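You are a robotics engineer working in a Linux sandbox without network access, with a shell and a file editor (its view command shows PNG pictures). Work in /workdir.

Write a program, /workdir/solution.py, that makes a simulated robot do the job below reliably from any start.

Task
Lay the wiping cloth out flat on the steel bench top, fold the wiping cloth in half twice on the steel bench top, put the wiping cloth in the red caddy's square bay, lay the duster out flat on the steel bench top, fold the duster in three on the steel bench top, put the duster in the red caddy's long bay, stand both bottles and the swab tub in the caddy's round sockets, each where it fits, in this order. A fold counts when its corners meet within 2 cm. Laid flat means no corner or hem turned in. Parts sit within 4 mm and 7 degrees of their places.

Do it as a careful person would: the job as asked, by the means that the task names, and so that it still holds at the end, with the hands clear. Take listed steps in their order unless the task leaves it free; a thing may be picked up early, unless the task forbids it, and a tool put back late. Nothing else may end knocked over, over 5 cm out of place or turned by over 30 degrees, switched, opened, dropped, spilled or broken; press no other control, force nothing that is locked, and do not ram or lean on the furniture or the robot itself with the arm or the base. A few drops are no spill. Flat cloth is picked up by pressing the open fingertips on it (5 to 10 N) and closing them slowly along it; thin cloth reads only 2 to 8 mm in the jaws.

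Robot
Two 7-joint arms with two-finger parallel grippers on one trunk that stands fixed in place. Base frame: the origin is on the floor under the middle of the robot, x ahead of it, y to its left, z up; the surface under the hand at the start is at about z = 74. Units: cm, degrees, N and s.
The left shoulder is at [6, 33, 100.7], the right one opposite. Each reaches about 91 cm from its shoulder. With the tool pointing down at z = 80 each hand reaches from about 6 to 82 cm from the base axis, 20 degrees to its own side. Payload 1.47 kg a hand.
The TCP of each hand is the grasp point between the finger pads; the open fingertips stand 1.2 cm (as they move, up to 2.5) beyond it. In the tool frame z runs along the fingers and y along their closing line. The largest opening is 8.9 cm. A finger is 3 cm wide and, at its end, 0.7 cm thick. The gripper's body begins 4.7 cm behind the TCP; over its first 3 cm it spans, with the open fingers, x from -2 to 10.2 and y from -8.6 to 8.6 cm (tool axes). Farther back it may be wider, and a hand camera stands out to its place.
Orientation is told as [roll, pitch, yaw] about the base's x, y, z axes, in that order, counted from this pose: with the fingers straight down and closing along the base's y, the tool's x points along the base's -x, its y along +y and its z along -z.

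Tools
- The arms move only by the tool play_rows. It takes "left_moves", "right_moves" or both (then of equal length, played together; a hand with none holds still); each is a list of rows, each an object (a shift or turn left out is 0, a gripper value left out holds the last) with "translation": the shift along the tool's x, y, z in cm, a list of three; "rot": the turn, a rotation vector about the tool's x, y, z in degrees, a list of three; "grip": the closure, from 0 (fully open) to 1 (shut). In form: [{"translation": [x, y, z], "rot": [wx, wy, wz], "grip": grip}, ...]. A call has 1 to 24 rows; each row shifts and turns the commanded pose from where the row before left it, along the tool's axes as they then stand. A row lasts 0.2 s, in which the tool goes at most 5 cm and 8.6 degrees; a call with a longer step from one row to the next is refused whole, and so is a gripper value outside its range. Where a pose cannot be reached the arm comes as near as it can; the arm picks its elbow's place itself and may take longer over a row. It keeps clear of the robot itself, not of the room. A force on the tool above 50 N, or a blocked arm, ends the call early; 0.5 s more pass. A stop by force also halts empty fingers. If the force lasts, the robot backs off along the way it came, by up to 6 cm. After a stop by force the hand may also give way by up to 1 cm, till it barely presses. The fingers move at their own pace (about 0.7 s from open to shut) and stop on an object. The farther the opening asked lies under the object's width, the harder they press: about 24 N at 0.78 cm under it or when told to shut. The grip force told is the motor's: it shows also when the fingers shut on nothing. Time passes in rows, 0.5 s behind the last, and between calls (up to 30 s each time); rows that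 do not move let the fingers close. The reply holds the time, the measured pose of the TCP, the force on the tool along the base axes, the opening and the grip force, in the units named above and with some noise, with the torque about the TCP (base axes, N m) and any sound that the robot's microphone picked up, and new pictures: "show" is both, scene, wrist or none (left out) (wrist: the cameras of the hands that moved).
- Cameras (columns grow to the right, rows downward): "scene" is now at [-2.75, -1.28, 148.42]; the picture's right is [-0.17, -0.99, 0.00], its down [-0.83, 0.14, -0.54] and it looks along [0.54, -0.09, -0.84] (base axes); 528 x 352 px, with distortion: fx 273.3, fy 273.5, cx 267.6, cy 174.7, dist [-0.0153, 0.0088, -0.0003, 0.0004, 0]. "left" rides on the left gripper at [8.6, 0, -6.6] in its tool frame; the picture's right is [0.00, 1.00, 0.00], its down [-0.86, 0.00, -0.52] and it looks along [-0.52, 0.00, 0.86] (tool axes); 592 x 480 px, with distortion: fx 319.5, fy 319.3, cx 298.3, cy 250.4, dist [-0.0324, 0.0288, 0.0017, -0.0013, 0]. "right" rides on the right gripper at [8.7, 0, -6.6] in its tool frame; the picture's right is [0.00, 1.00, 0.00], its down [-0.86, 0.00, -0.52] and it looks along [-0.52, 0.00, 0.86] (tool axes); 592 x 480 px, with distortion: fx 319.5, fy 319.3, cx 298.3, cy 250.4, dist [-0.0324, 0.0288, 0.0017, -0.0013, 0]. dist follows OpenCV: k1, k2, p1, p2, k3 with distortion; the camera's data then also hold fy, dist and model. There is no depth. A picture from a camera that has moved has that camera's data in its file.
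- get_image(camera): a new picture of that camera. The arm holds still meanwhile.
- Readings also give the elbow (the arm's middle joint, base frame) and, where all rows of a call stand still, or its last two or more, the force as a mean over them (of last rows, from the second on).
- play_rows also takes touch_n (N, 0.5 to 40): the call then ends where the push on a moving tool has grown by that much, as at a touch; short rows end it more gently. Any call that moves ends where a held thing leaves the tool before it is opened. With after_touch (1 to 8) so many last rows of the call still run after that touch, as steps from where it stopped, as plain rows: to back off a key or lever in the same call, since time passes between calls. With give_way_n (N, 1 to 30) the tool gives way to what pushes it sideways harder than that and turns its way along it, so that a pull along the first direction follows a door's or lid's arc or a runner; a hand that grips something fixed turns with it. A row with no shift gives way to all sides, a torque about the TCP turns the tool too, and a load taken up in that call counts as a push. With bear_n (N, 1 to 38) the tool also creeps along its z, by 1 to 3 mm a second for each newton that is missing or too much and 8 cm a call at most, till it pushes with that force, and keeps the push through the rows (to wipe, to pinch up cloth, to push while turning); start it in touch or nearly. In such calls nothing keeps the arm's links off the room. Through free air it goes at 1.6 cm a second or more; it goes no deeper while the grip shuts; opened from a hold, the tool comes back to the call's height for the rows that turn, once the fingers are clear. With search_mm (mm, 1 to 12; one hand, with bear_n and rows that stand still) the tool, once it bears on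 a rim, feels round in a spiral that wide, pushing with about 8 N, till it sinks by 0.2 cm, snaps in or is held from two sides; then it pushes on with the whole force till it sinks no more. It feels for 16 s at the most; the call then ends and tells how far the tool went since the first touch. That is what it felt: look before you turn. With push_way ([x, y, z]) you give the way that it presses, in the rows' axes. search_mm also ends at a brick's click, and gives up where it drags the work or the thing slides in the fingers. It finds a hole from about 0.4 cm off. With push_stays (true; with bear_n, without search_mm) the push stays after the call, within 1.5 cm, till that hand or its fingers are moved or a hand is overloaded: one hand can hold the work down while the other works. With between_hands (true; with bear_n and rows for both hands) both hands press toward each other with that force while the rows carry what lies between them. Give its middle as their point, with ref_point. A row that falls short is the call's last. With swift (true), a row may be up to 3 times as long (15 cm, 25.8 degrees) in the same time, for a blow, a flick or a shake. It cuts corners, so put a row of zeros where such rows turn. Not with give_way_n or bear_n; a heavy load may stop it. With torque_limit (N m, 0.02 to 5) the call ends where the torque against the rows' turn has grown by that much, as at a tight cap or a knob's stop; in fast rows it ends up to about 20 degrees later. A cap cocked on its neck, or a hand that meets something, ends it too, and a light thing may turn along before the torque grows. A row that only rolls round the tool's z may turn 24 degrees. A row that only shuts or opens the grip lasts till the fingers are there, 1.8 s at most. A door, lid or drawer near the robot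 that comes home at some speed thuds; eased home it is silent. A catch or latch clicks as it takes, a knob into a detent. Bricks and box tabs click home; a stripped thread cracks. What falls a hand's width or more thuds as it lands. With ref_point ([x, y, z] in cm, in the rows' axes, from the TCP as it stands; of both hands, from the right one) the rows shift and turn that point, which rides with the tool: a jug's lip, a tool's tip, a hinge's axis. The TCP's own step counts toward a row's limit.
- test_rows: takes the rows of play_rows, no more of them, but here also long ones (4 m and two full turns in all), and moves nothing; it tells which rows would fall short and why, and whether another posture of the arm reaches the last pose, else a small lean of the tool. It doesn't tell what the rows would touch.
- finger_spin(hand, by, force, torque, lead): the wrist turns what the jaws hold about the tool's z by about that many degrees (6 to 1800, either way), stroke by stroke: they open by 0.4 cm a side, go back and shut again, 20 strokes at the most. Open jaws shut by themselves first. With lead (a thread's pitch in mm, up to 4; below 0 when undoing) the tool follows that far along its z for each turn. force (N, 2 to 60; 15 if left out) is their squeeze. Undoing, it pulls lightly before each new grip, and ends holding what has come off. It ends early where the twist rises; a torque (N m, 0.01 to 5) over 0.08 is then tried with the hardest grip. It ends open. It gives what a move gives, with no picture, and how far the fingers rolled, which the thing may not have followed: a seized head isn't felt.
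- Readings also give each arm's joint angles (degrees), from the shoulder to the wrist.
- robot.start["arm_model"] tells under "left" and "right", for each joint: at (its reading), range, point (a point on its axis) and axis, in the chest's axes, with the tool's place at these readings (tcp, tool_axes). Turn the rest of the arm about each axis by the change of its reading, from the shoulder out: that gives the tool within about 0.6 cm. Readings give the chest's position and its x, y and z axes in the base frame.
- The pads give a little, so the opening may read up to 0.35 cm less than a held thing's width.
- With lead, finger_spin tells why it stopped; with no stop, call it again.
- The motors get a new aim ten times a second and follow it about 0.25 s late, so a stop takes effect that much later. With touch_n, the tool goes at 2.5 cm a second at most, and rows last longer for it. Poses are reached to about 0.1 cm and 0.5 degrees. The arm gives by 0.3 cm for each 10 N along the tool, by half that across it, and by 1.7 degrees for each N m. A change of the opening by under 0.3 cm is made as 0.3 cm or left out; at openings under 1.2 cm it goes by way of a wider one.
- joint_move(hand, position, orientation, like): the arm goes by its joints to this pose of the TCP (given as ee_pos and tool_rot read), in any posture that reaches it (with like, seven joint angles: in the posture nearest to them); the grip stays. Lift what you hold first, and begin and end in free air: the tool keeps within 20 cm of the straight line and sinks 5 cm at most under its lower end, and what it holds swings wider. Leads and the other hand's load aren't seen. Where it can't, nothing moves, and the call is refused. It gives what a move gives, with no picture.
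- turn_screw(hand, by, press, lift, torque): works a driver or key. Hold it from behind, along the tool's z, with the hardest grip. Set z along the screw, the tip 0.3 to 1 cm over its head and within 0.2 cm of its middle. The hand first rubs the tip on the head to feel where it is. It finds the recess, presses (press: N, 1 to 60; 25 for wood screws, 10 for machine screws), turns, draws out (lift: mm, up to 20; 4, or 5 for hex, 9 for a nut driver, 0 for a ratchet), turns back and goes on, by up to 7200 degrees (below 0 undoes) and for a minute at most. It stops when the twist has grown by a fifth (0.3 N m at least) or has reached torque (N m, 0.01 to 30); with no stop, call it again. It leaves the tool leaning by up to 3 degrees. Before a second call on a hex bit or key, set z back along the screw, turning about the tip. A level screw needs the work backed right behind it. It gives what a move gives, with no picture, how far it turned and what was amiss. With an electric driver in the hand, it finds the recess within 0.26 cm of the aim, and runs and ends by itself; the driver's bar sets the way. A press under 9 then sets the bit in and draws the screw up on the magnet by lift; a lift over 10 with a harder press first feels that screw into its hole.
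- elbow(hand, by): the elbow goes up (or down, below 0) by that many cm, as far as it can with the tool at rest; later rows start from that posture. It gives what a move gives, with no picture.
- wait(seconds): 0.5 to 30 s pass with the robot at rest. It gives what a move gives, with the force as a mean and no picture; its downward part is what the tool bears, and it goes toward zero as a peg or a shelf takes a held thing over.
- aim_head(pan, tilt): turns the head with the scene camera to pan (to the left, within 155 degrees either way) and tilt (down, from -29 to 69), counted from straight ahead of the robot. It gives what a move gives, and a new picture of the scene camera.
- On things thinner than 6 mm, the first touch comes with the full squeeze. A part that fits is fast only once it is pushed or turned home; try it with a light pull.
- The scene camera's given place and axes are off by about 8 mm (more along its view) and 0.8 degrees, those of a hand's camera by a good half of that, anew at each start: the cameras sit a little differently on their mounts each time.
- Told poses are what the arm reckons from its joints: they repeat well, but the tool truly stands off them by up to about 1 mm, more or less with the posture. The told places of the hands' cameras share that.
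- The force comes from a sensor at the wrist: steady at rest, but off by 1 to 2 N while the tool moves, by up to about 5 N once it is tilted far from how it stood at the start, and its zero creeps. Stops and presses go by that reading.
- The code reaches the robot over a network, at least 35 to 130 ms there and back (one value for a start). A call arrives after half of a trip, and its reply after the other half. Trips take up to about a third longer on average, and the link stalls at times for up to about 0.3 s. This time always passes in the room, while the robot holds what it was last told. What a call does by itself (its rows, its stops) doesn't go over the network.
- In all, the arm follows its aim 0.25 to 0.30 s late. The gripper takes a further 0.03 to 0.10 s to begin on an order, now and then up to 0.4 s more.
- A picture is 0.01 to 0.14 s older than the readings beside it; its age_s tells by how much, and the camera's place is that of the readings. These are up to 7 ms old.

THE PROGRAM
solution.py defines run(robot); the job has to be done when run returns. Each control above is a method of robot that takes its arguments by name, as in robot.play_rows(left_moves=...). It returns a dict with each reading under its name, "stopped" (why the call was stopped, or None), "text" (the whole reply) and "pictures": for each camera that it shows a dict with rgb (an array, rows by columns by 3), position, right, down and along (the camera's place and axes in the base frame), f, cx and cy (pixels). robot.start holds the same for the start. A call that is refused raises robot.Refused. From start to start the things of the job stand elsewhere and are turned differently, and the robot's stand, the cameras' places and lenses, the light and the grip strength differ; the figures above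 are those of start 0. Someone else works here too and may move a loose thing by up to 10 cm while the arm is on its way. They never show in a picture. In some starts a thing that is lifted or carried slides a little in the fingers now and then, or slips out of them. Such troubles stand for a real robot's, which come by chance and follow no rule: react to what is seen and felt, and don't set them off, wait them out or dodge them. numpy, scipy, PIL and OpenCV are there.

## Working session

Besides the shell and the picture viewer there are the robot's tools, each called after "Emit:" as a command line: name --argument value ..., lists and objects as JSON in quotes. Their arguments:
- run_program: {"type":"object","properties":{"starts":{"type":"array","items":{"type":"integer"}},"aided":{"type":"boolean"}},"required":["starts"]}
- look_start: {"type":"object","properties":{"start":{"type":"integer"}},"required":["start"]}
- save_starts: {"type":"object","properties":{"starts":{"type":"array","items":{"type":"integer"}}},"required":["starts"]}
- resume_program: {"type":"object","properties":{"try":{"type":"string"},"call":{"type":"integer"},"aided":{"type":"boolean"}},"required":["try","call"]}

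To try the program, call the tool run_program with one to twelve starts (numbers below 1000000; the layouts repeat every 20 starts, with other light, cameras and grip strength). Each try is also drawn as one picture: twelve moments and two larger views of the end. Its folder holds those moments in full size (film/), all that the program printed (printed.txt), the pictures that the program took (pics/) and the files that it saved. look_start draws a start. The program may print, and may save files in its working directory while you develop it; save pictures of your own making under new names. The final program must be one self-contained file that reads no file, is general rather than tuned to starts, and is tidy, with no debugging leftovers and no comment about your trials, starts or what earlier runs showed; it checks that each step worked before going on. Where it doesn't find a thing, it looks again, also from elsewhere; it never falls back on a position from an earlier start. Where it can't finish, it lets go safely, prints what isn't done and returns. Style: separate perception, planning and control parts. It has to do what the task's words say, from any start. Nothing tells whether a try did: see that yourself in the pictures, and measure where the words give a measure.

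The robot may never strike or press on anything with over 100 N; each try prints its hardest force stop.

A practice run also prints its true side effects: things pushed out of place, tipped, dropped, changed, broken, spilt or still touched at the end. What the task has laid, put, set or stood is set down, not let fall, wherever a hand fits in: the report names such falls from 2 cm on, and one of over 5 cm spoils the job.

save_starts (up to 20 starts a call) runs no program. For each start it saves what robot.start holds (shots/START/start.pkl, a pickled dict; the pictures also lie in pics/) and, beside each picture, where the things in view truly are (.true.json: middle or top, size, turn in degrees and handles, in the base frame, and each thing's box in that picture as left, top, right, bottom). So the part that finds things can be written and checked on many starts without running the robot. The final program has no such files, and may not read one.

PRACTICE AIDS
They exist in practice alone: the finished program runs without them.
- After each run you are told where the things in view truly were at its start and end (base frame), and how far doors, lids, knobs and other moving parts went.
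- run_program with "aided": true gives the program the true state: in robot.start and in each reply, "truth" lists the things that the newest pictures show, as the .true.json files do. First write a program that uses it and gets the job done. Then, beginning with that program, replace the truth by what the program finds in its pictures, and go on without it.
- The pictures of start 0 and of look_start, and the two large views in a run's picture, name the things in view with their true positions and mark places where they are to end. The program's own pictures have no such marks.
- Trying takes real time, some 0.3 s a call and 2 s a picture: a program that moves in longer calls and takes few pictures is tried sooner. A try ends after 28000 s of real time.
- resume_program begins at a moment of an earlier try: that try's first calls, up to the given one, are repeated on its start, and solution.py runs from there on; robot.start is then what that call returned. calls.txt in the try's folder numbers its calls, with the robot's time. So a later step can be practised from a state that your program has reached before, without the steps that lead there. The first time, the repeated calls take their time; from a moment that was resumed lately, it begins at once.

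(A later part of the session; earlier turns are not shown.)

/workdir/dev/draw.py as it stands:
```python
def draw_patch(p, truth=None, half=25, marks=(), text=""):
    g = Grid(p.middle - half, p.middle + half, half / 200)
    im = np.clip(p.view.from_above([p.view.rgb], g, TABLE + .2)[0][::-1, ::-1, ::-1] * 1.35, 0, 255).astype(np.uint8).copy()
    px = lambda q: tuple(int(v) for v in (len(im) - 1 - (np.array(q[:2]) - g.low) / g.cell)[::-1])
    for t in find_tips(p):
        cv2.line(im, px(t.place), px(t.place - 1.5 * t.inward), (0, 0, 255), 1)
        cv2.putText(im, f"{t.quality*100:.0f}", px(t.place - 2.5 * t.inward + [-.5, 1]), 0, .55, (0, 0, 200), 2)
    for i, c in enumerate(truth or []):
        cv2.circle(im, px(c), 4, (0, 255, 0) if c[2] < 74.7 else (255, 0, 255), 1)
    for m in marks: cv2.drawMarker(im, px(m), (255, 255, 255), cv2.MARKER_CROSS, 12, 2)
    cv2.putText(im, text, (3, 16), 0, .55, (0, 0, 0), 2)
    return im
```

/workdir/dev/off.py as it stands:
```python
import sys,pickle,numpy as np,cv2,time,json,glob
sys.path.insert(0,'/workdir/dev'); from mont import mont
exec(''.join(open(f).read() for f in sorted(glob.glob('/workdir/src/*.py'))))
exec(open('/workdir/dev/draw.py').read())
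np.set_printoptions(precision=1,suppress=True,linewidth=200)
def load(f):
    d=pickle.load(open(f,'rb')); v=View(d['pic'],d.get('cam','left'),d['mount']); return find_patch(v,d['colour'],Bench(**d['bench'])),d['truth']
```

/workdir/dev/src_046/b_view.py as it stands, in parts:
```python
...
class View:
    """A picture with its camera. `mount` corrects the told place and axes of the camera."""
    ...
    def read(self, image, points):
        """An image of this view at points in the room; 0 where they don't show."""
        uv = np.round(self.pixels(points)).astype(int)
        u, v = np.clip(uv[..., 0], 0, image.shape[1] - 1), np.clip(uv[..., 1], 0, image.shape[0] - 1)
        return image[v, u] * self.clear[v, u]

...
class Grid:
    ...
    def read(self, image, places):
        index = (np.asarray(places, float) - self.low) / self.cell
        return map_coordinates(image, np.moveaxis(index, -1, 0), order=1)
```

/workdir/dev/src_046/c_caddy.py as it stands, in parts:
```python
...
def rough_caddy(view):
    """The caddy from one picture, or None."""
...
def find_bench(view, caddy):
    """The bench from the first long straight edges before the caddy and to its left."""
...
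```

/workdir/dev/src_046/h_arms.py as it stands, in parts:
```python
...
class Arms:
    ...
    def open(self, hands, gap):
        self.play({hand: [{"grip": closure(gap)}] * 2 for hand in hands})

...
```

View /workdir/pics/m.png

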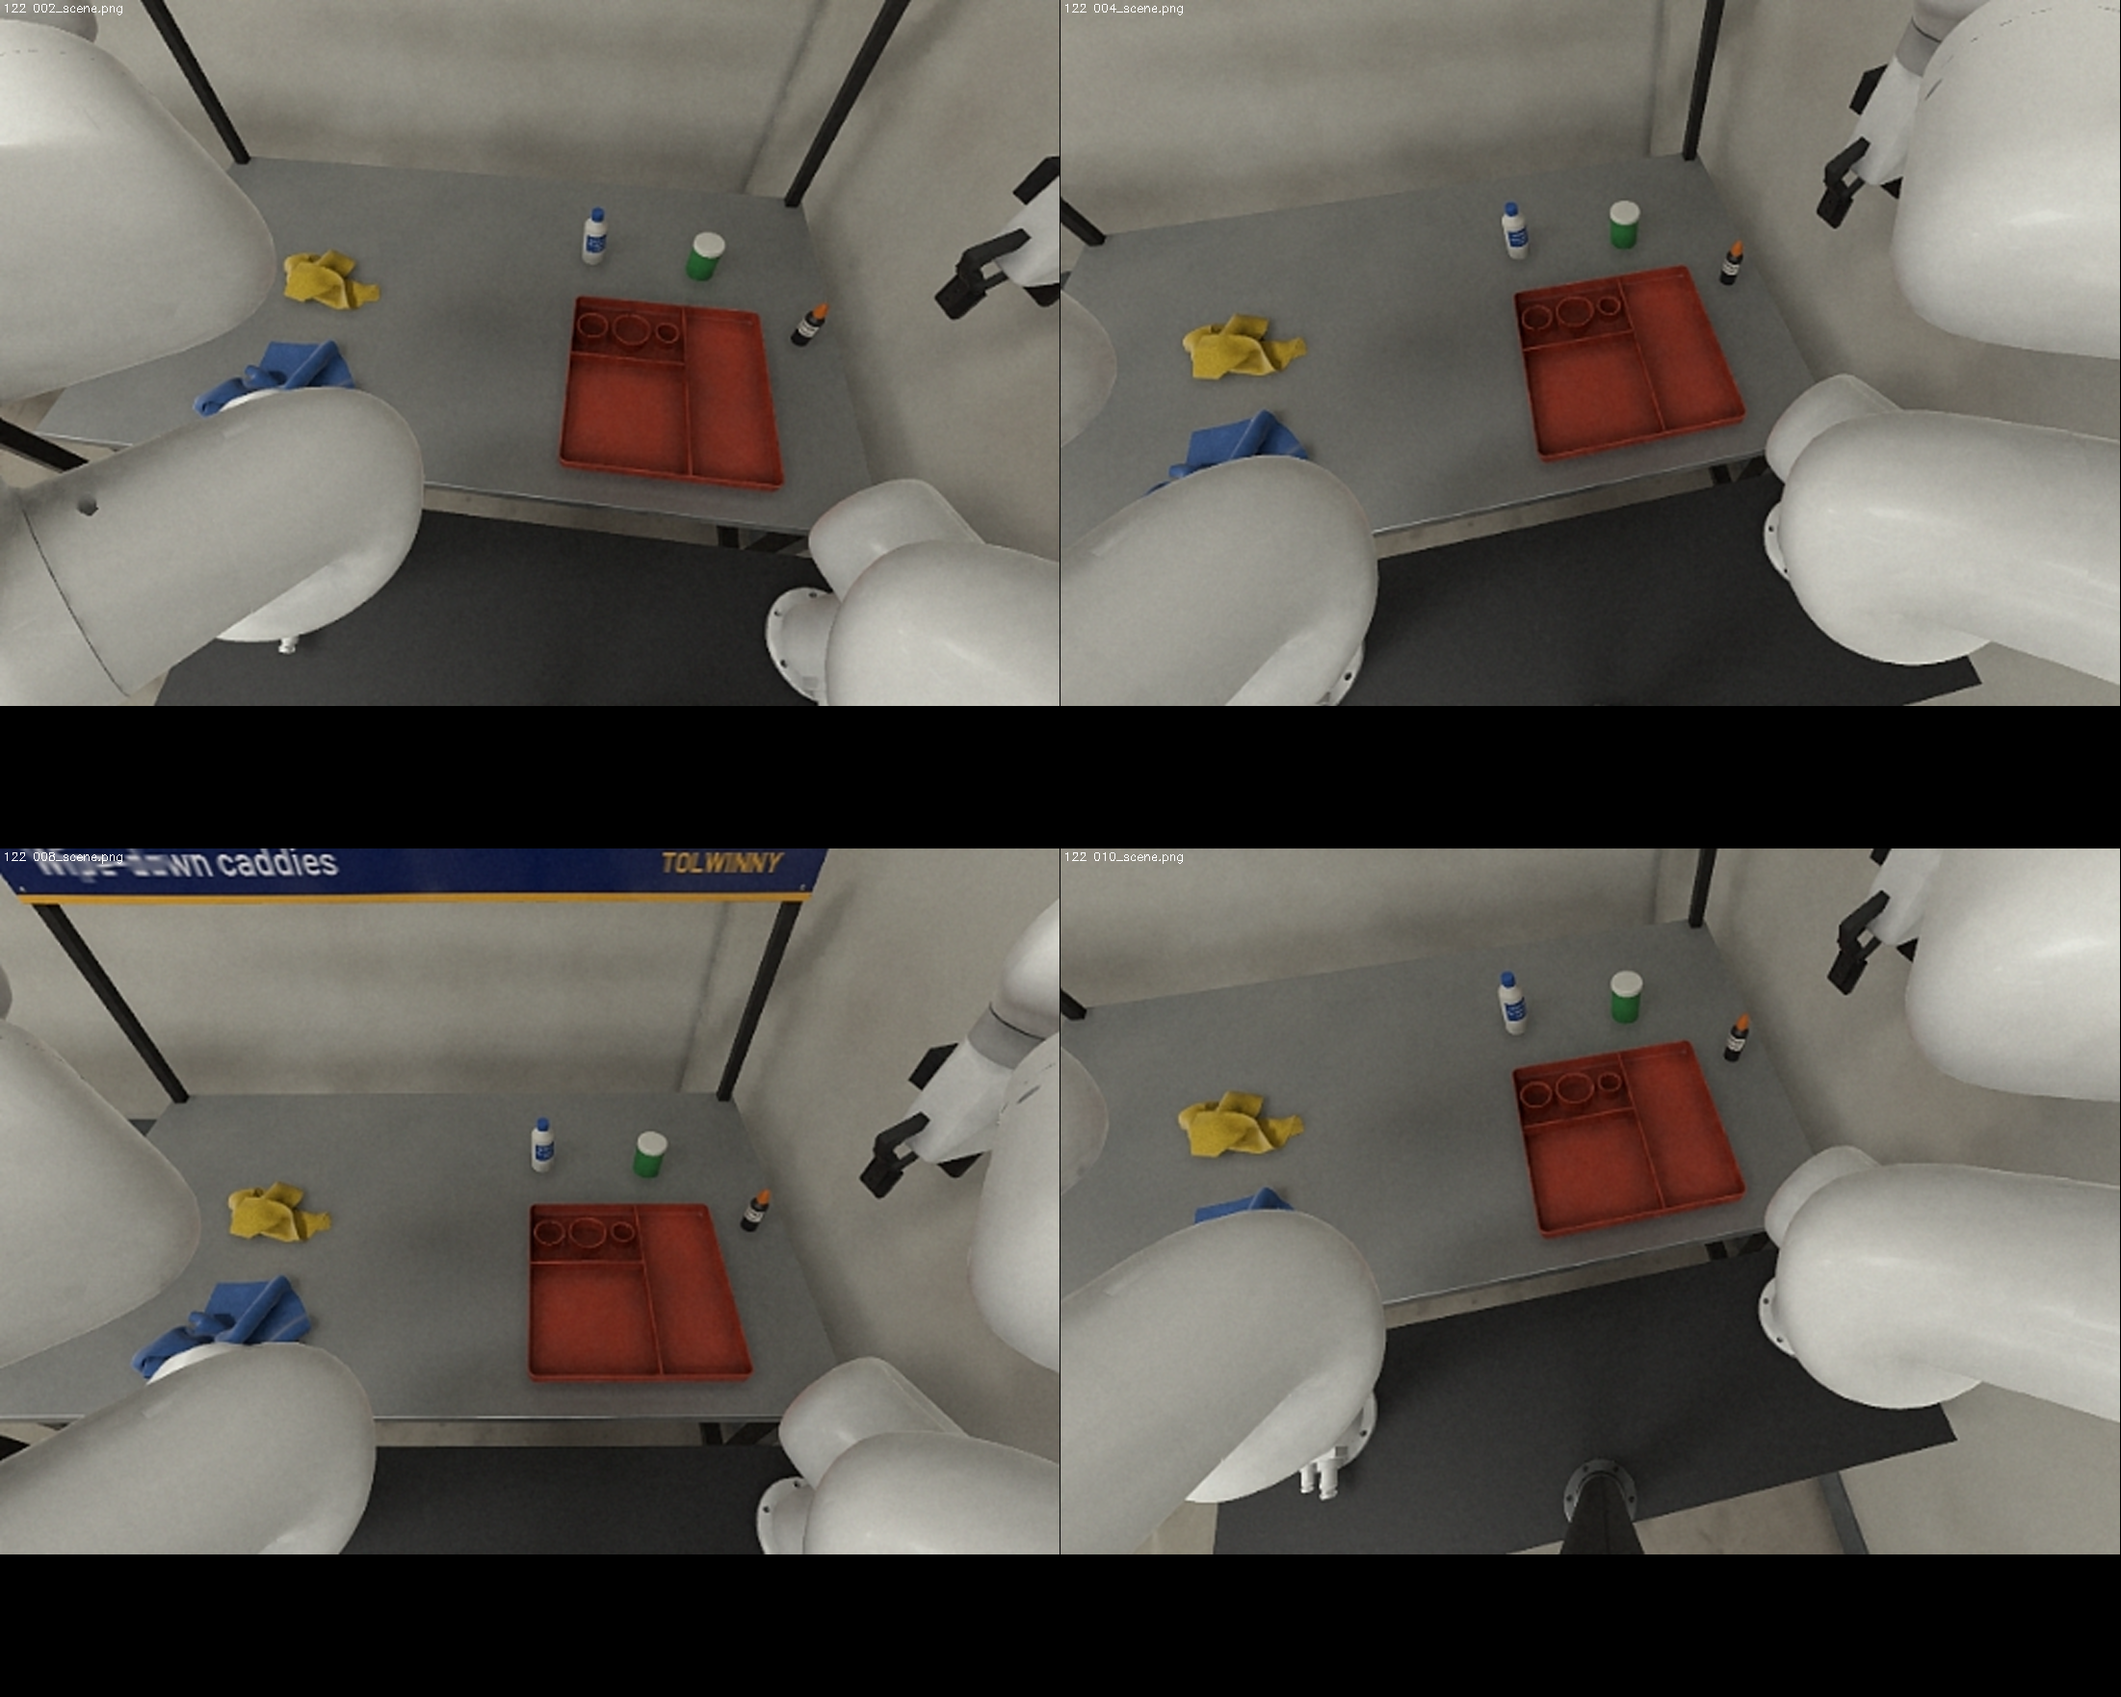

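```bash
cd /workdir; cat runs/046_start122/pics/002_scene.json | head -c 700; echo; cat > /tmp/b1.py <<'EOF'
exec(open('/workdir/dev/off.py').read())
import glob,json
from PIL import Image
def pic(f):
    d=json.load(open(f[:-4]+'.json')); d['rgb']=np.array(Image.open(f).convert('RGB')); return d
import traceback
for f in sorted(glob.glob('runs/046_start122/pics/0*_scene.png'))[:11]:
    v=View(pic(f),'scene'); r=rough_caddy(v)
    try: print(f[-13:],r.middle,r.turn,r.half,find_bench(v,r))
    except Exception as e: print(f[-13:],r and r.middle, traceback.format_exc().splitlines()[-4:])
EOF
python3 /tmp/b1.py; grep -n "bench" runs/046_start122/log.txt | head; cat dev/bench1.py | head -30; python3 - <<'EOF'
import pickle
d=pickle.load(open('/workdir/dev/layouts.pkl','rb'))
print(type(d)); 
for k in (list(d.items()) if isinstance(d,dict) else list(enumerate(d)))[:3]: print(str(k)[:900])
EOF
```

```text
{"position": [-2.6, 0.97, 148.55], "right": [0.1253, -0.9921, 0.0], "down": [-0.824, -0.1041, -0.557], "along": [0.5526, 0.0698, -0.8305], "f": 248.2, "cx": 267.6, "cy": 174.7, "fy": 248.4, "dist": [-0.0153, 0.0088, -0.0003, 0.0004, 0], "model": "radial", "age_s": 0.035}
000_scene.png [ 41.7 -15.3] ['                                              ~~~~~~~~~~^^^^^', '  File "<string>", line 338, in find_bench', '  File "<string>", line 335, in first_edge', "Trouble: the bench's edges are not in view"]
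002_scene.png [ 41.7 -15.2] ['                                              ~~~~~~~~~~^^^^^', '  File "<string>", line 337, in find_bench', '  File "<string>", line 335, in first_edge', "Trouble: the bench's edges are not in view"]
003_scene.png [ 41.7 -15.2] ['                                              ~~~~~~~~~~^^^^^', '  File "<string>", line 337, in find_bench', '  File "<string>", line 335, in first_edge', "Trouble: the bench's edges are not in view"]
004_scene.png [ 41.7 -15.1] ['                                              ~~~~~~~~~~^^^^^', '  File "<string>", line 337, in find_bench', '  File "<string>", line 335, in first_edge', "Trouble: the bench's edges are not in view"]
005_scene.png [ 41.4 -15. ] ['                                              ~~~~~~~~~~^^^^^', '  File "<string>", line 337, in find_bench', '  File "<string>", line 335, in first_edge', "Trouble: the bench's edges are not in view"]
006_scene.png [ 41.5 -15. ] ['                                              ~~~~~~~~~~^^^^^', '  File "<string>", line 337, in find_bench', '  File "<string>", line 335, in first_edge', "Trouble: the bench's edges are not in view"]
007_scene.png [ 41.3 -15.2] ['                                              ~~~~~~~~~~^^^^^', '  File "<string>", line 337, in find_bench', '  File "<string>", line 335, in first_edge', "Trouble: the bench's edges are not in view"]
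008_scene.png [ 41.3 -15.2] ['                                              ~~~~~~~~~~^^^^^', '  File "<string>", line 337, in find_bench', '  File "<string>", line 335, in first_edge', "Trouble: the bench's edges are not in view"]
009_scene.png [ 42.1 -15.2] ['                                              ~~~~~~~~~~^^^^^', '  File "<string>", line 337, in find_bench', '  File "<string>", line 335, in first_edge', "Trouble: the bench's edges are not in view"]
010_scene.png [ 42.1 -15.2] ['                                              ~~~~~~~~~~^^^^^', '  File "<string>", line 337, in find_bench', '  File "<string>", line 335, in first_edge', "Trouble: the bench's edges are not in view"]
013_scene.png [ 42.  -15.1] ['                                              ~~~~~~~~~~^^^^^', '  File "<string>", line 337, in find_bench', '  File "<string>", line 335, in first_edge', "Trouble: the bench's edges are not in view"]
1:[2] t=1 r=3 RAISE Trouble the bench's edges are not in view
2:[4] t=3 r=5 RAISE Trouble the bench's edges are not in view
3:[6] t=4 r=8 RAISE Trouble the bench's edges are not in view
4:[8] t=6 r=10 RAISE Trouble the bench's edges are not in view
5:[10] t=7 r=12 RAISE Trouble the bench's edges are not in view
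6:[10] t=7 r=12 RAISE Trouble the caddy and the bench are not in view
8:[13] t=9 r=14 RAISE Trouble the bench's edges are not in view
9:[15] t=10 r=16 RAISE Trouble the bench's edges are not in view
10:[17] t=12 r=18 RAISE Trouble the bench's edges are not in view
11:[19] t=13 r=20 RAISE Trouble the bench's edges are not in view
import sys,pickle,numpy as np,cv2,time,json
sys.path.insert(0,'dev'); from mont import mont
exec(''.join(open(f'src/{n}.py').read() for n in ['a_head','b_view','c_caddy']))
ims=[]
for s in [0,1,2,9,10,11,15,18]:
    d=pickle.load(open(f'runs/012_start{s}/shots.pkl','rb')); shape,m=pickle.load(open(f'runs/012_start{s}/cal.pkl','rb'))
    v=View(d['shots'][9]['pic'],'scene',m['scene']); g=Grid(np.array([10,-85]),np.array([115,100]),.4)
    ims.append(np.clip(v.from_above([v.rgb],g,TABLE)[0][::-1,::-1,::-1],0,255).astype(np.uint8))
st=pickle.load(open(f'shots/15/start.pkl','rb')); v=View(st['pictures']['scene'],'scene'); ims.append(np.clip(v.from_above([v.rgb],g,TABLE)[0][::-1,::-1,::-1],0,255).astype(np.uint8))
mont(ims,'pics/m.png',3,463,263)
for s in range(20):
    st=pickle.load(open(f'shots/{s}/start.pkl','rb')); print(s,st['head pan, tilt'],st['left_ee_pos'],st['right_ee_pos'],end=' | ' if s%2==0 else '\n')
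<class 'dict'>
(0, {'bench': array([ 56., -10.]), 'caddy': array([ 40.5, -44.5]), 'degreaser bottle': array([ 67.1, -54.5]), 'swab tub': array([ 69.4, -25.1]), 'primer bottle': array([ 79.9, -36.3])})
(1, {'bench': array([56., 10.]), 'caddy': array([ 40.5, -24.5]), 'degreaser bottle': array([ 64.6, -10.3]), 'swab tub': array([ 71.3, -32.7]), 'primer bottle': array([ 74.4, -11.6])})
(2, {'bench': array([56., 20.]), 'caddy': array([ 40.5, -14.5]), 'degreaser bottle': array([68.8, -0.8]), 'swab tub': array([ 67.6, -21.6]), 'primer bottle': array([ 53.3, -38.3])})
```

```bash
cd /workdir; python3 dev/bluestat.py 044 | cut -c1-220 | head -70; python3 dev/bluestat.py 041 | grep -v half| cut -c1-220 | head -50; cat dev/bluestat.py
```

```text
tart102 127 half  top-bottom (left+): far -2.4 near 0.4   along far 1.4 near 1.3
tart102 151       quart ahead [-1.4  2.7  1.1 -2.5] left [ 1.9 -2.2 -3.7  4.4] z [0.1 2.1 0.1 0.1] max 8.8
tart102 487 half  top-bottom (left+): far 0.7 near 0.5   along far 0.3 near 0.7
tart102 510       quart ahead [ 0.1 -0.1  0.3 -1.5] left [ 0.2 -0.3 -0.3  0.7] z [1.2 0.7 0.1 0.1] max 2.1
tart102 530       bay   ahead [-0.5  0.5  0.9 -0.6] left [ 1.1 -0.8 -0.5  0.5] z [1.5 1.5 0.5 0.5] max 2.1
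start88 105 half  top-bottom (left+): far 0.2 near 1.0   along far -0.6 near -0.6
start88 284 half  top-bottom (left+): far 0.7 near 0.3   along far -0.4 near -0.3
start88 323       quart ahead [-0.2  0.5  0.1 -1.4] left [ 0.1 -0.2 -0.3  0.5] z [1.1 0.6 0.4 0.1] max 2.0
start88 344       bay   ahead [-0.4  0.5  0.5 -0.7] left [ 0.3  0.  -0.5 -0. ] z [1.6 0.9 0.9 0.5] max 1.3
start89 119 half  top-bottom (left+): far 0.4 near 0.4   along far -1.2 near -1.0
start89 143       quart ahead [-1.1  0.6  0.4 -0.5] left [ 0.8  0.6 -0.7 -0.3] z [0.3 0.4 0.1 0.1] max 2.1
start89 164       bay   ahead [-2.2  1.5  1.4 -1.3] left [ 2.8 -1.2 -2.8  1.2] z [0.5 2.3 0.8 0.5] max 6.7
start89 240 half  top-bottom (left+): far 0.5 near -1.3   along far -0.2 near 0.6
start89 263       quart ahead [-0.1  0.2  0.1 -1.7] left [ 0.1  0.  -0.1 -0.7] z [0.8 0.7 0.4 0.1] max 2.0
start89 285       bay   ahead [-1.   0.3  0.3 -0.4] left [ 0.7 -0.2  0.1 -1.3] z [1.3 1.5 1.  0.5] max 2.1
start90 151 half  top-bottom (left+): far 1.0 near 0.3   along far 0.1 near 0.5
start90 174       quart ahead [-0.1  0.2  0.2 -2.9] left [ 0.4 -0.1  0.1 -0.7] z [0.5 0.4 0.2 0.1] max 3.2
start90 195       bay   ahead [-0.5  0.6  0.9 -1.7] left [ 1.2 -0.2  0.  -1.4] z [1.1 0.8 0.5 0.5] max 3.0
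start91 211 half  top-bottom (left+): far 0.6 near 0.9   along far -0.4 near -0.2
start91 235       quart ahead [-0.   0.3  0.5 -0.5] left [ 0.5  0.2 -0.7 -0.1] z [0.8 0.8 0.4 0.1] max 1.3
start91 256       bay   ahead [-0.3  0.3  0.5 -1.1] left [ 0.4 -0.1 -0.9  0.1] z [1.2 1.2 1.  0.5] max 1.9
start92 106 half  top-bottom (left+): far 0.5 near 0.7   along far -0.8 near -0.9
start92 130       quart ahead [-0.5  0.5  0.3 -0.5] left [ 0.2 -0.1 -1.2  0.1] z [0.9 0.9 0.3 0.1] max 1.6
start92 151       bay   ahead [-1.3  0.4  0.2 -0.3] left [ 0.8  0.  -0.7 -0. ] z [1.2 1.4 0.6 0.5] max 2.1
start93 138 half  top-bottom (left+): far 0.6 near 0.3   along far 0.3 near 0.6
start93 161       quart ahead [ 0.3  0.  -0.  -2.9] left [ 0.5  0.1 -0.1 -0.8] z [0.7 0.4 0.1 0.1] max 3.5
start93 183       bay   ahead [-0.8  1.   0.9 -4.9] left [ 4.4 -2.1 -2.4  2.3] z [0.5 0.5 0.5 0.5] max 7.4
start94 153 half  top-bottom (left+): far 0.2 near 0.6   along far 0.3 near 0.8
start94 176       quart ahead [-0.   0.2  0.6 -1.1] left [ 0.3  0.3 -0.5  0.1] z [1.1 0.8 0.1 0.1] max 1.8
start94 199       bay   ahead [-0.8  0.8  0.9 -0.9] left [ 0.6 -0.3 -0.2  0.2] z [1.6 1.3 0.7 0.5] max 1.8
start95 119 half  top-bottom (left+): far -0.8 near 0.5   along far 0.2 near -0.4
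start95 143       quart ahead [-0.1  0.2 -0.2 -0.9] left [-0.8  0.3 -0.3  0.7] z [0.6 0.6 0.1 0.1] max 1.7
start95 163       bay   ahead [-0.1  0.6  0.1 -4. ] left [-0.2  0.2  0.2 -1.2] z [1.5 1.  0.5 0.5] max 4.8
start96 132 half  top-bottom (left+): far 1.1 near 0.7   along far -0.4 near -0.6
start96 156       quart ahead [-0.   0.1  0.7 -0.4] left [ 0.2  0.  -1.   0.1] z [1.7 1.5 0.1 0.1] max 1.6
start96 177       bay   ahead [-0.1  0.1  0.3 -0.4] left [ 0.  -0.  -0.3  0.1] z [2.1 1.9 0.5 0.5] max 0.9
start97 108 half  top-bottom (left+): far 0.4 near 0.7   along far -0.9 near -0.7
start97 132       quart ahead [-0.5  0.5  0.3 -0.7] left [ 0.2 -0.1 -0.9  0.2] z [0.7 0.6 0.1 0.1] max 1.5
start97 152       bay   ahead [-1.4  0.4  0.2 -0.2] left [ 0.7 -0.1 -0.5  0.1] z [1.1 1.3 0.6 0.5] max 2.0
start98 178 half  top-bottom (left+): far 1.3 near 0.4   along far 1.1 near 0.8
start98 217       quart ahead [ 0.3 -0.4  0.2 -0.2] left [ 4.1  2.6 -5.3 -2.5] z [0.2 1.  0.1 0.1] max 9.4
start98 337 half  top-bottom (left+): far 0.5 near 0.2   along far -1.1 near -0.2
start98 360       quart ahead [-0.7  1.1  0.9 -3.6] left [ 0.7  0.5 -0.8 -0.2] z [0.2 0.4 0.1 0.1] max 4.8
start98 382       bay   ahead [-1.3  1.5  1.4 -2.3] left [ 1.3  0.6 -0.8 -0.8] z [0.5 1.  0.5 0.5] max 4.1
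start98 593 half  top-bottom (left+): far 0.2 near 0.4   along far -0.7 near -0.3
exec(open('/workdir/dev/off.py').read())
import re
R={'half':[], 'quarter':[], 'bay':[]}
for run in sys.argv[1:]:
 for d in sorted(glob.glob(f'/workdir/runs/{run}_start*')):
  L=open(d+'/log.txt').read().split('\n'); stage=None; seq=[]
  for l in L:
    m=re.match(r'\[(\d+)\].*?r=\d+ (.*)',l)
    if not m: continue
    n,t=int(m[1]),m[2]
    if t.startswith('FLAT blue'):
        p,tr=load(f'{d}/dbg/{n:04d}.pkl'); C=np.array(tr['own_corners'])[:,:2]; q=C-C.mean(0)
        u,v=q@toward(20),q@toward(110)
        ids=[int(np.argmax(a*u+b*v)) for a,b in((1,1),(1,-1),(-1,-1),(-1,1))]  # far-left(top) far-right near-right near-left
        k=0; seq=1
    elif t.startswith('JUDGE') and 'pairs' in t and seq:
        p,tr=load(f'{d}/dbg/{n:04d}.pkl'); C=np.array(tr['own_corners'])[ids]; q=fit_quad(p)
        if q is None: continue
        a,b,w,_=fold_line(q,1,toward(10)); s=across(w)
        if k==0: print(d[-7:],n,'half  top-bottom (left+): far %.1f near %.1f   along far %.1f near %.1f'%((C[0]-C[1])[:2]@s,(C[3]-C[2])[:2]@s,(C[0]-C[1])[:2]@w,(C[3]-C[2])[:2]@w))
        else:
            M=C[:,:2]-np.median(C[:,:2],0); D=np.linalg.norm(C[:,None,:2]-C[None,:,:2],axis=2).max()
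            print(d[-7:],n,'      quart' if k==1 else '      bay  ','ahead',M@w,'left',M@s,'z',C[:,2]-74,'max %.1f'%D)
        k+=1
    elif t.startswith('> spread'): seq=0
```

```bash
cd /workdir; sed -e "s/along far %.1f near %.1f'%((C\[0\]-C\[1\])\[:2\]@s,(C\[3\]-C\[2\])\[:2\]@s,(C\[0\]-C\[1\])\[:2\]@w,(C\[3\]-C\[2\])\[:2\]@w))/along far %.1f near %.1f'%((C[0]-C[1])[:2]@s,(C[3]-C[2])[:2]@s,(C[0]-C[1])[:2]@w,(C[3]-C[2])[:2]@w),'z',C[:,2]-74,'flatz',FZ)/" -e "s/k=0; seq=1/k=0; seq=1; FZ=np.array(tr['own_corners'])[ids][:,2]-74/" dev/bluestat.py > dev/bluestat2.py; ls runs | cut -c1-3 | uniq -c | tail -12; python3 dev/bluestat2.py 038 040 042 043 044 046 | grep -v " bay " | awk '/half/{h=$0} /quart/{print h; print $0}' | sed -e 's/top-bottom (left+)://' | cut -c1-200
```

```text
      1 035
     12 036
     12 037
     12 038
      1 039
      1 040
      1 041
      1 042
      1 043
     12 044
      1 045
     12 046
start78 251 half   far 3.2 near 1.7   along far -2.8 near -0.9 z [1.6 0.1 0.1 0.1] flatz [1.8 1.9 0.1 0.1]
start78 274       quart ahead [-1.6  1.4  0.8 -0.5] left [ 1.2 -1.5 -1.   2.2] z [2.4 0.1 0.2 0.3] max 4.1
start78 364 half   far 0.3 near 1.2   along far 0.0 near -0.1 z [1.1 0.2 1.4 2.2] flatz [1.1 0.2 0.1 0.7]
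start78 387       quart ahead [ 0.4  0.5 -0.5 -1.8] left [-0.2  0.  -0.   0.8] z [1.5 0.3 0.2 0.1] max 2.5
start84 371 half   far 0.4 near 0.7   along far -0.8 near -0.4 z [0.9 0.1 0.1 0.1] flatz [0.5 0.5 0.2 0.1]
start84 395       quart ahead [-0.1  0.2 -0.1 -0.2] left [-0.1  0.1 -0.2  0.8] z [1.4 0.2 0.3 0.1] max 1.0
start87 172 half   far 1.1 near 0.6   along far 0.5 near 0.9 z [1.4 1.2 0.1 1. ] flatz [0.1 0.2 1.1 0.7]
start87 196       quart ahead [ 0.  -0.2  0.5 -1.5] left [ 0.  -0.4 -0.2  0.9] z [1.9 1.1 0.4 0.1] max 2.2
tart102 127 half   far -2.4 near 0.4   along far 1.4 near 1.3 z [0.1 1.  0.1 0.4] flatz [0.1 0.1 0.1 0.1]
tart102 151       quart ahead [-1.4  2.7  1.1 -2.5] left [ 1.9 -2.2 -3.7  4.4] z [0.1 2.1 0.1 0.1] max 8.8
tart102 487 half   far 0.7 near 0.5   along far 0.3 near 0.7 z [0.3 0.1 1.  1.5] flatz [0.1 1.  0.1 0.4]
tart102 510       quart ahead [ 0.1 -0.1  0.3 -1.5] left [ 0.2 -0.3 -0.3  0.7] z [1.2 0.7 0.1 0.1] max 2.1
start88 284 half   far 0.7 near 0.3   along far -0.4 near -0.3 z [0.6 0.1 0.1 0.4] flatz [0.4 1.2 0.9 0.1]
start88 323       quart ahead [-0.2  0.5  0.1 -1.4] left [ 0.1 -0.2 -0.3  0.5] z [1.1 0.6 0.4 0.1] max 2.0
start89 119 half   far 0.4 near 0.4   along far -1.2 near -1.0 z [0.2 0.3 0.1 0.4] flatz [0.1 0.1 0.1 0.3]
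start89 143       quart ahead [-1.1  0.6  0.4 -0.5] left [ 0.8  0.6 -0.7 -0.3] z [0.3 0.4 0.1 0.1] max 2.1
start89 240 half   far 0.5 near -1.3   along far -0.2 near 0.6 z [0.4 0.3 0.1 1.5] flatz [0.1 0.1 1.  1.1]
start89 263       quart ahead [-0.1  0.2  0.1 -1.7] left [ 0.1  0.  -0.1 -0.7] z [0.8 0.7 0.4 0.1] max 2.0
start90 151 half   far 1.0 near 0.3   along far 0.1 near 0.5 z [0.1 0.1 0.1 1.1] flatz [0.1 1.4 0.6 0.9]
start90 174       quart ahead [-0.1  0.2  0.2 -2.9] left [ 0.4 -0.1  0.1 -0.7] z [0.5 0.4 0.2 0.1] max 3.2
start91 211 half   far 0.6 near 0.9   along far -0.4 near -0.2 z [0.3 0.3 0.1 1.2] flatz [0.1 0.1 0.6 0.3]
start91 235       quart ahead [-0.   0.3  0.5 -0.5] left [ 0.5  0.2 -0.7 -0.1] z [0.8 0.8 0.4 0.1] max 1.3
start92 106 half   far 0.5 near 0.7   along far -0.8 near -0.9 z [0.5 0.6 0.1 0.3] flatz [0.1 0.1 0.1 0.1]
start92 130       quart ahead [-0.5  0.5  0.3 -0.5] left [ 0.2 -0.1 -1.2  0.1] z [0.9 0.9 0.3 0.1] max 1.6
start93 138 half   far 0.6 near 0.3   along far 0.3 near 0.6 z [0.4 0.3 0.1 1.1] flatz [0.1 1.2 0.3 1. ]
start93 161       quart ahead [ 0.3  0.  -0.  -2.9] left [ 0.5  0.1 -0.1 -0.8] z [0.7 0.4 0.1 0.1] max 3.5
start94 153 half   far 0.2 near 0.6   along far 0.3 near 0.8 z [0.9 0.7 0.1 1.1] flatz [0.4 0.6 1.1 1.1]
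start94 176       quart ahead [-0.   0.2  0.6 -1.1] left [ 0.3  0.3 -0.5  0.1] z [1.1 0.8 0.1 0.1] max 1.8
start95 119 half   far -0.8 near 0.5   along far 0.2 near -0.4 z [0.4 0.6 0.1 0.3] flatz [0.1 0.1 0.1 0.1]
start95 143       quart ahead [-0.1  0.2 -0.2 -0.9] left [-0.8  0.3 -0.3  0.7] z [0.6 0.6 0.1 0.1] max 1.7
start96 132 half   far 1.1 near 0.7   along far -0.4 near -0.6 z [1.7 1.7 0.1 0.3] flatz [0.1 0.1 0.1 0.1]
start96 156       quart ahead [-0.   0.1  0.7 -0.4] left [ 0.2  0.  -1.   0.1] z [1.7 1.5 0.1 0.1] max 1.6
start97 108 half   far 0.4 near 0.7   along far -0.9 near -0.7 z [0.4 0.5 0.2 0.5] flatz [0.1 0.1 0.1 0.4]
start97 132       quart ahead [-0.5  0.5  0.3 -0.7] left [ 0.2 -0.1 -0.9  0.2] z [0.7 0.6 0.1 0.1] max 1.5
start98 178 half   far 1.3 near 0.4   along far 1.1 near 0.8 z [1.3 1.3 0.1 0.1] flatz [0.1 0.1 0.1 0.1]
start98 217       quart ahead [ 0.3 -0.4  0.2 -0.2] left [ 4.1  2.6 -5.3 -2.5] z [0.2 1.  0.1 0.1] max 9.4
start98 337 half   far 0.5 near 0.2   along far -1.1 near -0.2 z [0.2 0.6 1.1 2.5] flatz [0.1 0.1 0.1 1.7]
start98 360       quart ahead [-0.7  1.1  0.9 -3.6] left [ 0.7  0.5 -0.8 -0.2] z [0.2 0.4 0.1 0.1] max 4.8
tart103 115 half   far 0.6 near 0.2   along far -1.1 near -0.6 z [0.2 0.4 0.1 0.3] flatz [0.1 0.1 0.1 0.2]
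tart103 139       quart ahead [-0.8  0.7  0.8 -0.6] left [ 0.5 -0.5 -1.9  0.8] z [0.3 0.5 0.2 0.1] max 3.0
tart104 149 half   far 0.7 near 0.6   along far 0.6 near 0.4 z [0.9 0.7 0.1 1. ] flatz [0.1 0.8 1.5 0.8]
tart104 203       quart ahead [-0.3  0.3  0.4 -3.6] left [ 0.1 -0.1  0.5 -1. ] z [1.2 0.5 0.3 0.1] max 4.3
tart104 375 half   far -0.8 near 0.2   along far -1.0 near -0.2 z [0.8 0.3 0.1 1.3] flatz [0.8 0.1 0.6 0.5]
tart104 401       quart ahead [-3.2  4.3  0.7 -0.7] left [ 0.3 -1.2 -0.4  0.4] z [1.1 0.5 0.8 0.1] max 7.7
tart105 209 half   far 1.3 near 0.5   along far 0.7 near 1.0 z [1.9 1.  0.1 1. ] flatz [0.6 1.1 0.1 0.9]
tart105 232       quart ahead [ 0.  -0.   0.2 -2.1] left [ 0.2 -0.2 -0.8  0.9] z [1.8 0.1 0.1 0.1] max 2.8
tart106 114 half   far 0.2 near 0.1   along far -0.9 near -0.6 z [0.5 0.6 0.1 0.4] flatz [0.1 0.1 0.1 0.2]
tart106 138       quart ahead [-0.4  0.5  0.3 -0.9] left [-0.  -0.1 -0.2  1.1] z [0.7 0.6 0.1 0.1] max 1.8
tart106 283 half   far -0.2 near 0.3   along far -0.8 near 0.1 z [1.8 1.  1.  1.4] flatz [1.4 0.1 0.1 0.9]
tart106 307       quart ahead [-0.5  0.4  0.3 -1.3] left [-0.6 -0.2 -0.   1.1] z [2.1 1.6 0.1 0.1] max 2.2
tart107 121 half   far -1.0 near 0.4   along far -0.4 near 0.1 z [0.4 0.5 0.2 0.6] flatz [0.1 0.1 0.1 0.4]
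tart107 145       quart ahead [-0.5  0.2 -0.  -1.8] left [-1.4  0.2 -0.3  1.1] z [0.5 0.7 0.1 0.1] max 2.8
tart119 159 half   far 0.5 near 0.5   along far -0.9 near -0.5 z [0.7 0.7 0.1 0.3] flatz [0.1 0.1 0.2 0.2]
tart119 183       quart ahead [-0.5  1.1  0.3 -2.3] left [-0.2 -0.3 -0.2  1.6] z [0.9 1.  0.1 0.1] max 3.9
tart120 103 half   far 0.5 near 0.4   along far -1.1 near -0.7 z [0.3 0.1 0.1 0.3] flatz [0.1 0.9 0.1 0.1]
tart120 126       quart ahead [-0.   0.4  0.  -0.3] left [ 0.   0.2 -0.  -0.3] z [1.4 0.8 0.6 0.5] max 0.9
tart120 295 half   far 0.2 near 0.7   along far -1.2 near -0.2 z [1.2 0.1 0.3 1.2] flatz [0.9 0.4 0.1 0.9]
tart120 319       quart ahead [ 0.1  1.1 -0.1 -0.2] left [ 0.2  0.7 -0.2 -0.3] z [1.6 0.4 0.2 0.1] max 1.7
tart121 93 half   far 0.1 near 0.6   along far -0.8 near -0.7 z [0.3 0.2 0.1 0.3] flatz [0.1 0.1 0.2 0.1]
tart121 116       quart ahead [-0.3  0.3  0.1 -1.2] left [-0.1  0.1 -1.1  0.8] z [0.5 0.1 0.1 0.1] max 2.3
tart128 94 half   far 0.5 near 0.8   along far -0.7 near -0.7 z [0.5 0.5 0.1 0.3] flatz [0.1 0.1 0.1 0.2]
tart128 117       quart ahead [-0.   0.5 -0.9 -0.1] left [ 0.3  0.4  0.  -0.7] z [1.6 1.3 1.3 0.1] max 1.5
tart130 115 half   far -1.2 near 0.1   along far -1.1 near -0.3 z [0.8 1.  0.1 0.3] flatz [0.1 0.4 0.1 0.1]
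tart130 138       quart ahead [-0.1  0.2  0.4 -0.7] left [-0.2  0.3 -0.5  0.5] z [1.1 0.9 0.1 0.1] max 1.5
tart133 231 half   far 0.2 near 0.2   along far -0.2 near 0.3 z [1.5 0.1 0.1 0.4] flatz [1.3 0.9 1.  0.1]
tart133 257       quart ahead [-0.2  0.7 -0.2 -2. ] left [-0.2  0.  -0.6  1.5] z [2.8 0.5 0.8 0.3] max 3.1
tart133 381 half   far 0.3 near 0.6   along far 0.7 near 0.9 z [1.  0.1 0.1 1.3] flatz [0.2 0.7 1.3 1.1]
tart133 403       quart ahead [-1.8  3.2  1.8 -3.9] left [ 4.1 -4.9 -4.1  5.7] z [0.4 0.7 1.  0.1] max 12.8
```

```bash
cd /workdir; cat dev/n12.py; echo ------; cat dev/n13.py; echo ------; cat dev/build.sh; cat dev/n3.py; echo -----; cat dev/hooks.py; sed -n '148,152p' runs/044_start90/calls.txt
```

```text
REAL_LIMIT[0] = 400
def snap(arms, cam, name):
    cv2.imwrite(f"dbg/{name}.png", arms.look(cam).rgb[..., ::-1].astype(np.uint8))
def _pre(s, strokes):
    snap(s.arms, "left", f"g{_N[0]}"); log(truth("duster")["own_corners"]); return ()
_before(ClothWork, "iron", _pre)
_after(ClothWork, "see", lambda s, r, *a: log(truth("duster")["own_corners"]))
def main(robot):
    arms, place = resumed(robot, "038")
    w = DusterWork(arms, place, replace(DUSTER, heading=20)); w.whereabouts = place.centre
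    patch = w.see()
    w.stow(w.fold(patch, fit_quad(patch)))
------
REAL_LIMIT[0] = 300
def snap(arms, cam, name):
    cv2.imwrite(f"dbg/{name}.png", arms.look(cam).rgb[..., ::-1].astype(np.uint8))
def main(robot):
    arms, place = resumed(robot, "038")
    w = DusterWork(arms, place, DUSTER); w.whereabouts = place.centre
    for _ in range(4):
        patch = w.see()
        if lies_open(patch, DUSTER, False):
            quad = fit_quad(patch); C = np.array(truth("duster")["own_corners"])
            tucked = [k for k in range(4) if quad.dents[k] > 0.9 and C[_which(quad.corners[k])][2] < 74.2]
            if tucked: break
            w.open_further(patch, True)
        else: w.open_further(patch, False)
    for k in tucked[:2]:
        corner = quad.corners[k]; inward = unit(quad.middle - corner)
        edge = corner + quad.dents[k] * inward
        own = _which(corner)
        def report(tag):
            snap(arms, hand, f"u{_N[0]}"); C = np.array(truth("duster")["own_corners"])[own]
            log(tag, own, "corner along", f"{(C[:2] - edge) @ inward:.2f} across {(C[:2] - edge) @ across(inward):.2f} z {C[2] - 74:.2f}")
        for hand in HANDS:
            grips = easiest_grips({hand: [p for p in pinch_poses(hand, edge + 0.75 * inward, inward, 0.0) if apart(p.lean, 0) < 1]})
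            if grips: break
        w.approach(grips, patch); report("before")
        arms._onto_cloth(grips, TABLE + 0.5)
        arms._bear(8.0, {hand: ([0.0] * 10, 2.0 * inward)}); report("pressed 2")
        arms._bear(8.0, {hand: ([0.0] * 10, 2.0 * inward)}); report("pressed 4")
        arms.rise([hand], 6); report("risen")
        patch = w.see()
------
#!/bin/bash
cd /workdir; cat src/*.py dev/draw.py dev/hooks.py dev/$1.py > solution.py; python3 -m py_compile solution.py
REAL_LIMIT[0] = 2300
def main(robot):
    whole_job(robot)
-----


# ---- dev hooks
import time as _time, pickle as _pickle, os as _os, traceback as _tb
np.set_printoptions(precision=1, suppress=True, linewidth=200)
_LOG = open("log.txt", "w"); _T0 = _time.time(); _N = [0]; _A = [None]; _os.makedirs("dbg", exist_ok=True)
def log(*a):
    s = _A[0].readings if _A[0] else {}
    print(f"[{_N[0]}] t={s.get('time', 0):.0f} r={_time.time() - _T0:.0f}", *a, file=_LOG, flush=True)
def truth(name):
    for t in _A[0].readings.get("truth") or []:
        if t["name"] == name: return t
REAL_LIMIT = [3000]; VERBOSE = [0]
_call = Arms.call
def _logged(self, tool, **k):
    if _time.time() - _T0 > REAL_LIMIT[0] + (150 if self.deadline == math.inf else 0): log("WATCHDOG"); raise OutOfTime("watchdog")
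    _before = self.readings["time"]
    _A[0] = self; rep = _call(self, tool, **k); _N[0] += 1
    for cam, pic in rep.get("pictures", {}).items(): self.last_picture = pic
    extra = [l for l in rep["text"].split("\n") if not l.startswith(("left_", "right_", "time", "chest", "head")) and "joints allow" not in l]
    extra = [l for l in extra if not l.startswith(("hardest press", "stops so far"))]
    if tool == "joint_move" and (VERBOSE[0] or np.abs(np.array(k["like"]) - rep[k["hand"] + "_joint angles"]).max() > 30): log("joint_move", k["hand"], np.array(k["like"]), np.array(rep[k["hand"] + "_joint angles"]), f"{rep['time'] - _before:.1f}s out {self.elbow_out(k['hand']):.1f}")
    if "touch_n" in k and "as much as was asked;" in str(rep.get("stopped")): return rep
    if extra and tool not in ("get_image", "wait") and "bear_n" not in k: log("   !", " | ".join(extra)[:260])
    elif rep.get("stopped"): log("   ! stopped", rep["stopped"])
    return rep
Arms.call = _logged
def _after(cls, name, report):
    f = getattr(cls, name)
    def g(self, *a, **k):
        r = f(self, *a, **k); report(self, r, *a, **k); return r
    setattr(cls, name, g)
def _before(cls, name, report=None):
    f = getattr(cls, name)
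    def g(self, *a, **k):
        log(">", name, *(report(self, *a, **k) if report else ())); return f(self, *a, **k)
    setattr(cls, name, g)
def _tinit(self, *a): Exception.__init__(self, *a); log("RAISE", type(self).__name__, *a)
Trouble.__init__ = _tinit
def state(tag, hands=HANDS):
    a = _A[0]
    log(tag, *[f"| {h[0]} tip {a.pose(h).tip} yaw {a.pose(h).yaw:.0f} F {a.force(h)} w {a.opening(h)}" for h in hands])
_after(Arms, "follow", lambda s, r, wp, *a, **k: r and "touch_n" not in k and state("   follow: " + str(r)[:60] + " goal " + str({h: (p.tip, round(p.yaw)) for h, p in wp[-1].items()}), list(wp[0])))
_after(Arms, "pinch", lambda s, r, grips, *a, **k: log("pinched", a[:1], [s.opening(h) for h in grips]))
_after(Arms, "lift_hem", lambda s, r, grips, out, nip, *a: log("pinched", f"({nip.inset},)", [s.opening(h) for h in grips]))
_after(Arms, "tauten", lambda s, r, *a: log(f"taut {r:.1f}", s.opening("left"), s.opening("right")))
_after(Arms, "feel_down", lambda s, r, hand, z, *a: log(f"felt {r - z:.2f} over the lowest", s.opening(hand)))
def corner_errors(t, q):
    C = np.array(t["own_corners"]); return np.array([np.hypot(*(q.corners - c[:2]).T).min() for c in C]), C[:, 2] - 74
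_LAST = {}
def _seen(self, p, *a, **k):
    t = truth(self.cloth.name) or {}; q = fit_quad(p)
    log("SEE", self.cloth.colour, f"area {p.area / self.cloth.side ** 2:.2f}", "open", t.get("lies_open"), "top", t.get("top_z"),
        f"sides {q.sides} dents {q.dents} wav {q.waviness:.1f} skew {q.skew:.1f}" if q else "", f"short {corner_errors(t, q)[0]} z {corner_errors(t, q)[1]} unev {unevenness(p, self.cloth):.2f} {p.view.camera[0]}" if q and t and t.get("lies_open", 0) > .6 else "")
    _pickle.dump(dict(pic=self.arms.last_picture, cam=p.view.camera, mount=self.arms.mounts.get(p.view.camera), truth=t, colour=self.cloth.colour, bench=vars(self.place.bench)), open(f"dbg/{_N[0]:04d}.pkl", "wb"))
    _LAST.update(p=p, t=t, n=_N[0]); show()
_after(ClothWork, "see", _seen); _after(ClothWork, "see_from_right", _seen)
def show(marks=()):
    p, t = _LAST["p"], _LAST["t"]
    cv2.imwrite(f"dbg/{_LAST['n']:04d}.png", draw_patch(p, t.get("own_corners"), marks=marks, text=f"{_os.getcwd().split('start')[-1]}:{_LAST['n']} {t.get('lies_open')}"))
def _approached(self, r, grips, patch):
    show([g.xy for g in grips.values()])
    if not r: log("MOVED")
_after(ClothWork, "approach", _approached)
_after(Workplace, "survey", lambda s, r: _pickle.dump(dict(mounts=s.arms.mounts, bench=vars(s.bench), caddy=vars(s.caddy), containers={c.name: xy for c, xy in s.containers.items()}), open("dbg/survey.sv", "wb")))
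_after(Workplace, "caddy_has_moved", lambda s, r: r and log("CADDY MOVED", truth("caddy")))
_after(Workplace, "search", lambda s, r, c: log("searched", c.name[:3], r, truth(c.name)))
_after(ContainerWork, "is_seated", lambda s, r, c: log("SEATED" if r else "NOT SEATED", c.name[:3]))
_fold_error = fold_error
def fold_error(quad, length, width):
    r = _fold_error(quad, length, width); judge(f"{r:.2f}", "duster" if length < 27 and length > 20 else "wiping cloth"); return r
_after(ClothWork, "is_in_bay", lambda s, r, p: log("IN BAY" if r else "NOT IN BAY", s.place.caddy.beyond(s.cloth.bay, p.outline).max(0)))
_after(ClothWork, "lay_flat", lambda s, r: log("FLAT", s.cloth.colour, _LAST["t"] and (_LAST["t"].get("lies_open"), *corner_errors(_LAST["t"], r[1]))))
for _n in ("shake_loose", "put_down", "push", "fetch", "lay_in_bay", "nudge_into_bay"): _before(ClothWork, _n)
def _which(xy):
    t = _LAST["t"]; return int(np.hypot(*(np.array(t["own_corners"])[:, :2] - xy).T).argmin()) if t else "?"
_before(Arms, "smooth", lambda s, poses, strokes, **k: [f"{_which(k.corner)}{'C' if k.crimps else 'h' if k.gap == 8.6 else 'p'}" for k in strokes.values()])
_before(ClothWork, "spread", lambda s, plan: (plan.nip.inset, "flip" * bool(plan.flip)))
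for _n in ("transfer", "put_back", "stand_up"): _before(ContainerWork, _n, lambda s, c, *a: (c.name[:3],))
_before(Arms, "empty_hands"); _before(Workplace, "look_at_caddy")
_fc = find_standing
def find_standing(view, container, bench, near=None):
    r = _fc(view, container, bench, near); t = truth(container.name)
    if _A[0] and _N[0] > 30 and np.allclose(_A[0].last_picture["position"], view.told_place):
        if r is None or t and apart(r.foot, t["centre"][:2]) > 0.4 or near is not None and apart(r.foot, near[:2]) > 0.7: log("  find", container.name[:3], r and r.foot, "expected", near, "true", t and (t["centre"], t["tilt"]))
        _pickle.dump(dict(pic=_A[0].last_picture, cam=view.camera, mount=_A[0].mounts.get(view.camera), truth=t, name=container.name, bench=vars(bench), near=near), open(f"dbg/c{_N[0]:04d}.pk", "wb"))
    return r
def guarded(f, *a, **k):
    try: return f(*a, **k)
    except Trouble as e: pass
    except OutOfTime: raise
    except Exception: log(_tb.format_exc())
def start_number():
    import re; return int(re.search(r"start(\d+)", _os.getcwd()).group(1))
def resumed(robot, run):
    arms = Arms(robot); _A[0] = arms; place = Workplace(arms)
    d = _pickle.load(open(f"/workdir/runs/{run}_start{start_number()}/dbg/survey.sv", "rb"))
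    arms.mounts.update(d["mounts"]); place.bench = b = Bench(**d["bench"]); place.caddy = Caddy(**d["caddy"])
    arms.lane = (b.right + 5, b.left - 3); place.centre = work_centre(b, place.caddy)
    return arms, place
whole_job = run
def run(robot):
    global _T0; _T0 = _time.time()
    try: guarded(main, robot)
    except OutOfTime: pass
    log("END")
def judge(tag, name):
    t = truth(name)
    if not t: return log("JUDGE", tag)
    C = np.array(t["own_corners"]); D = np.linalg.norm(C[:, None] - C[None], axis=2)
    if name == "duster":
        k = 0 if D[0, 1] > D[0, 3] else 1; C = np.roll(C, -k, 0); u = unit((C[1] - C[0] + C[2] - C[3])[:2]); v = across(u)
        log("JUDGE", tag, f"len {D[k, (k + 1) % 4]:.1f} {D[(k + 2) % 4, (k + 3) % 4]:.1f} across", np.abs([(C[3] - C[0])[:2] @ v, (C[2] - C[1])[:2] @ v]), "along", np.array([(C[3] - C[0])[:2] @ u, (C[2] - C[1])[:2] @ u]), "z", C[:, 2] - 74)
    else: log("JUDGE", tag, "pairs", np.array([D[0, 1], D[2, 3], D[0, 3], D[1, 2], D[0, 2], D[1, 3]]), "z", C[:, 2] - 74)
_hem_turning = hem_turning
def hem_turning(pressed, out, nip):
    h = "left" if apart(_A[0].pose("left").xy, pressed.xy) < 0.1 else "right"
    log(f"   pressed {h[0]} z {pressed.tip[2] - TABLE:.2f} tilt {-pressed.lean @ out:.2f} F {_A[0].force(h)[2]:.1f} M {100 * np.array(_A[0].readings.get(h + '_torque', [0, 0, 0]))[:2] @ across(out):.0f}")
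    return _hem_turning(pressed, out, nip)
_after(Arms, "follow", lambda s, r, *a, **k: r and "touch_n" not in k and "left the tool" not in r and log("   joints", s.readings["left_joint angles"], s.readings["right_joint angles"], s.readings["right_elbow"]))
148 298.0 s play_rows
149 300.2 s joint_move
150 301.8 s play_rows
151 301.9 s get_image
152 304.0 s joint_move
```

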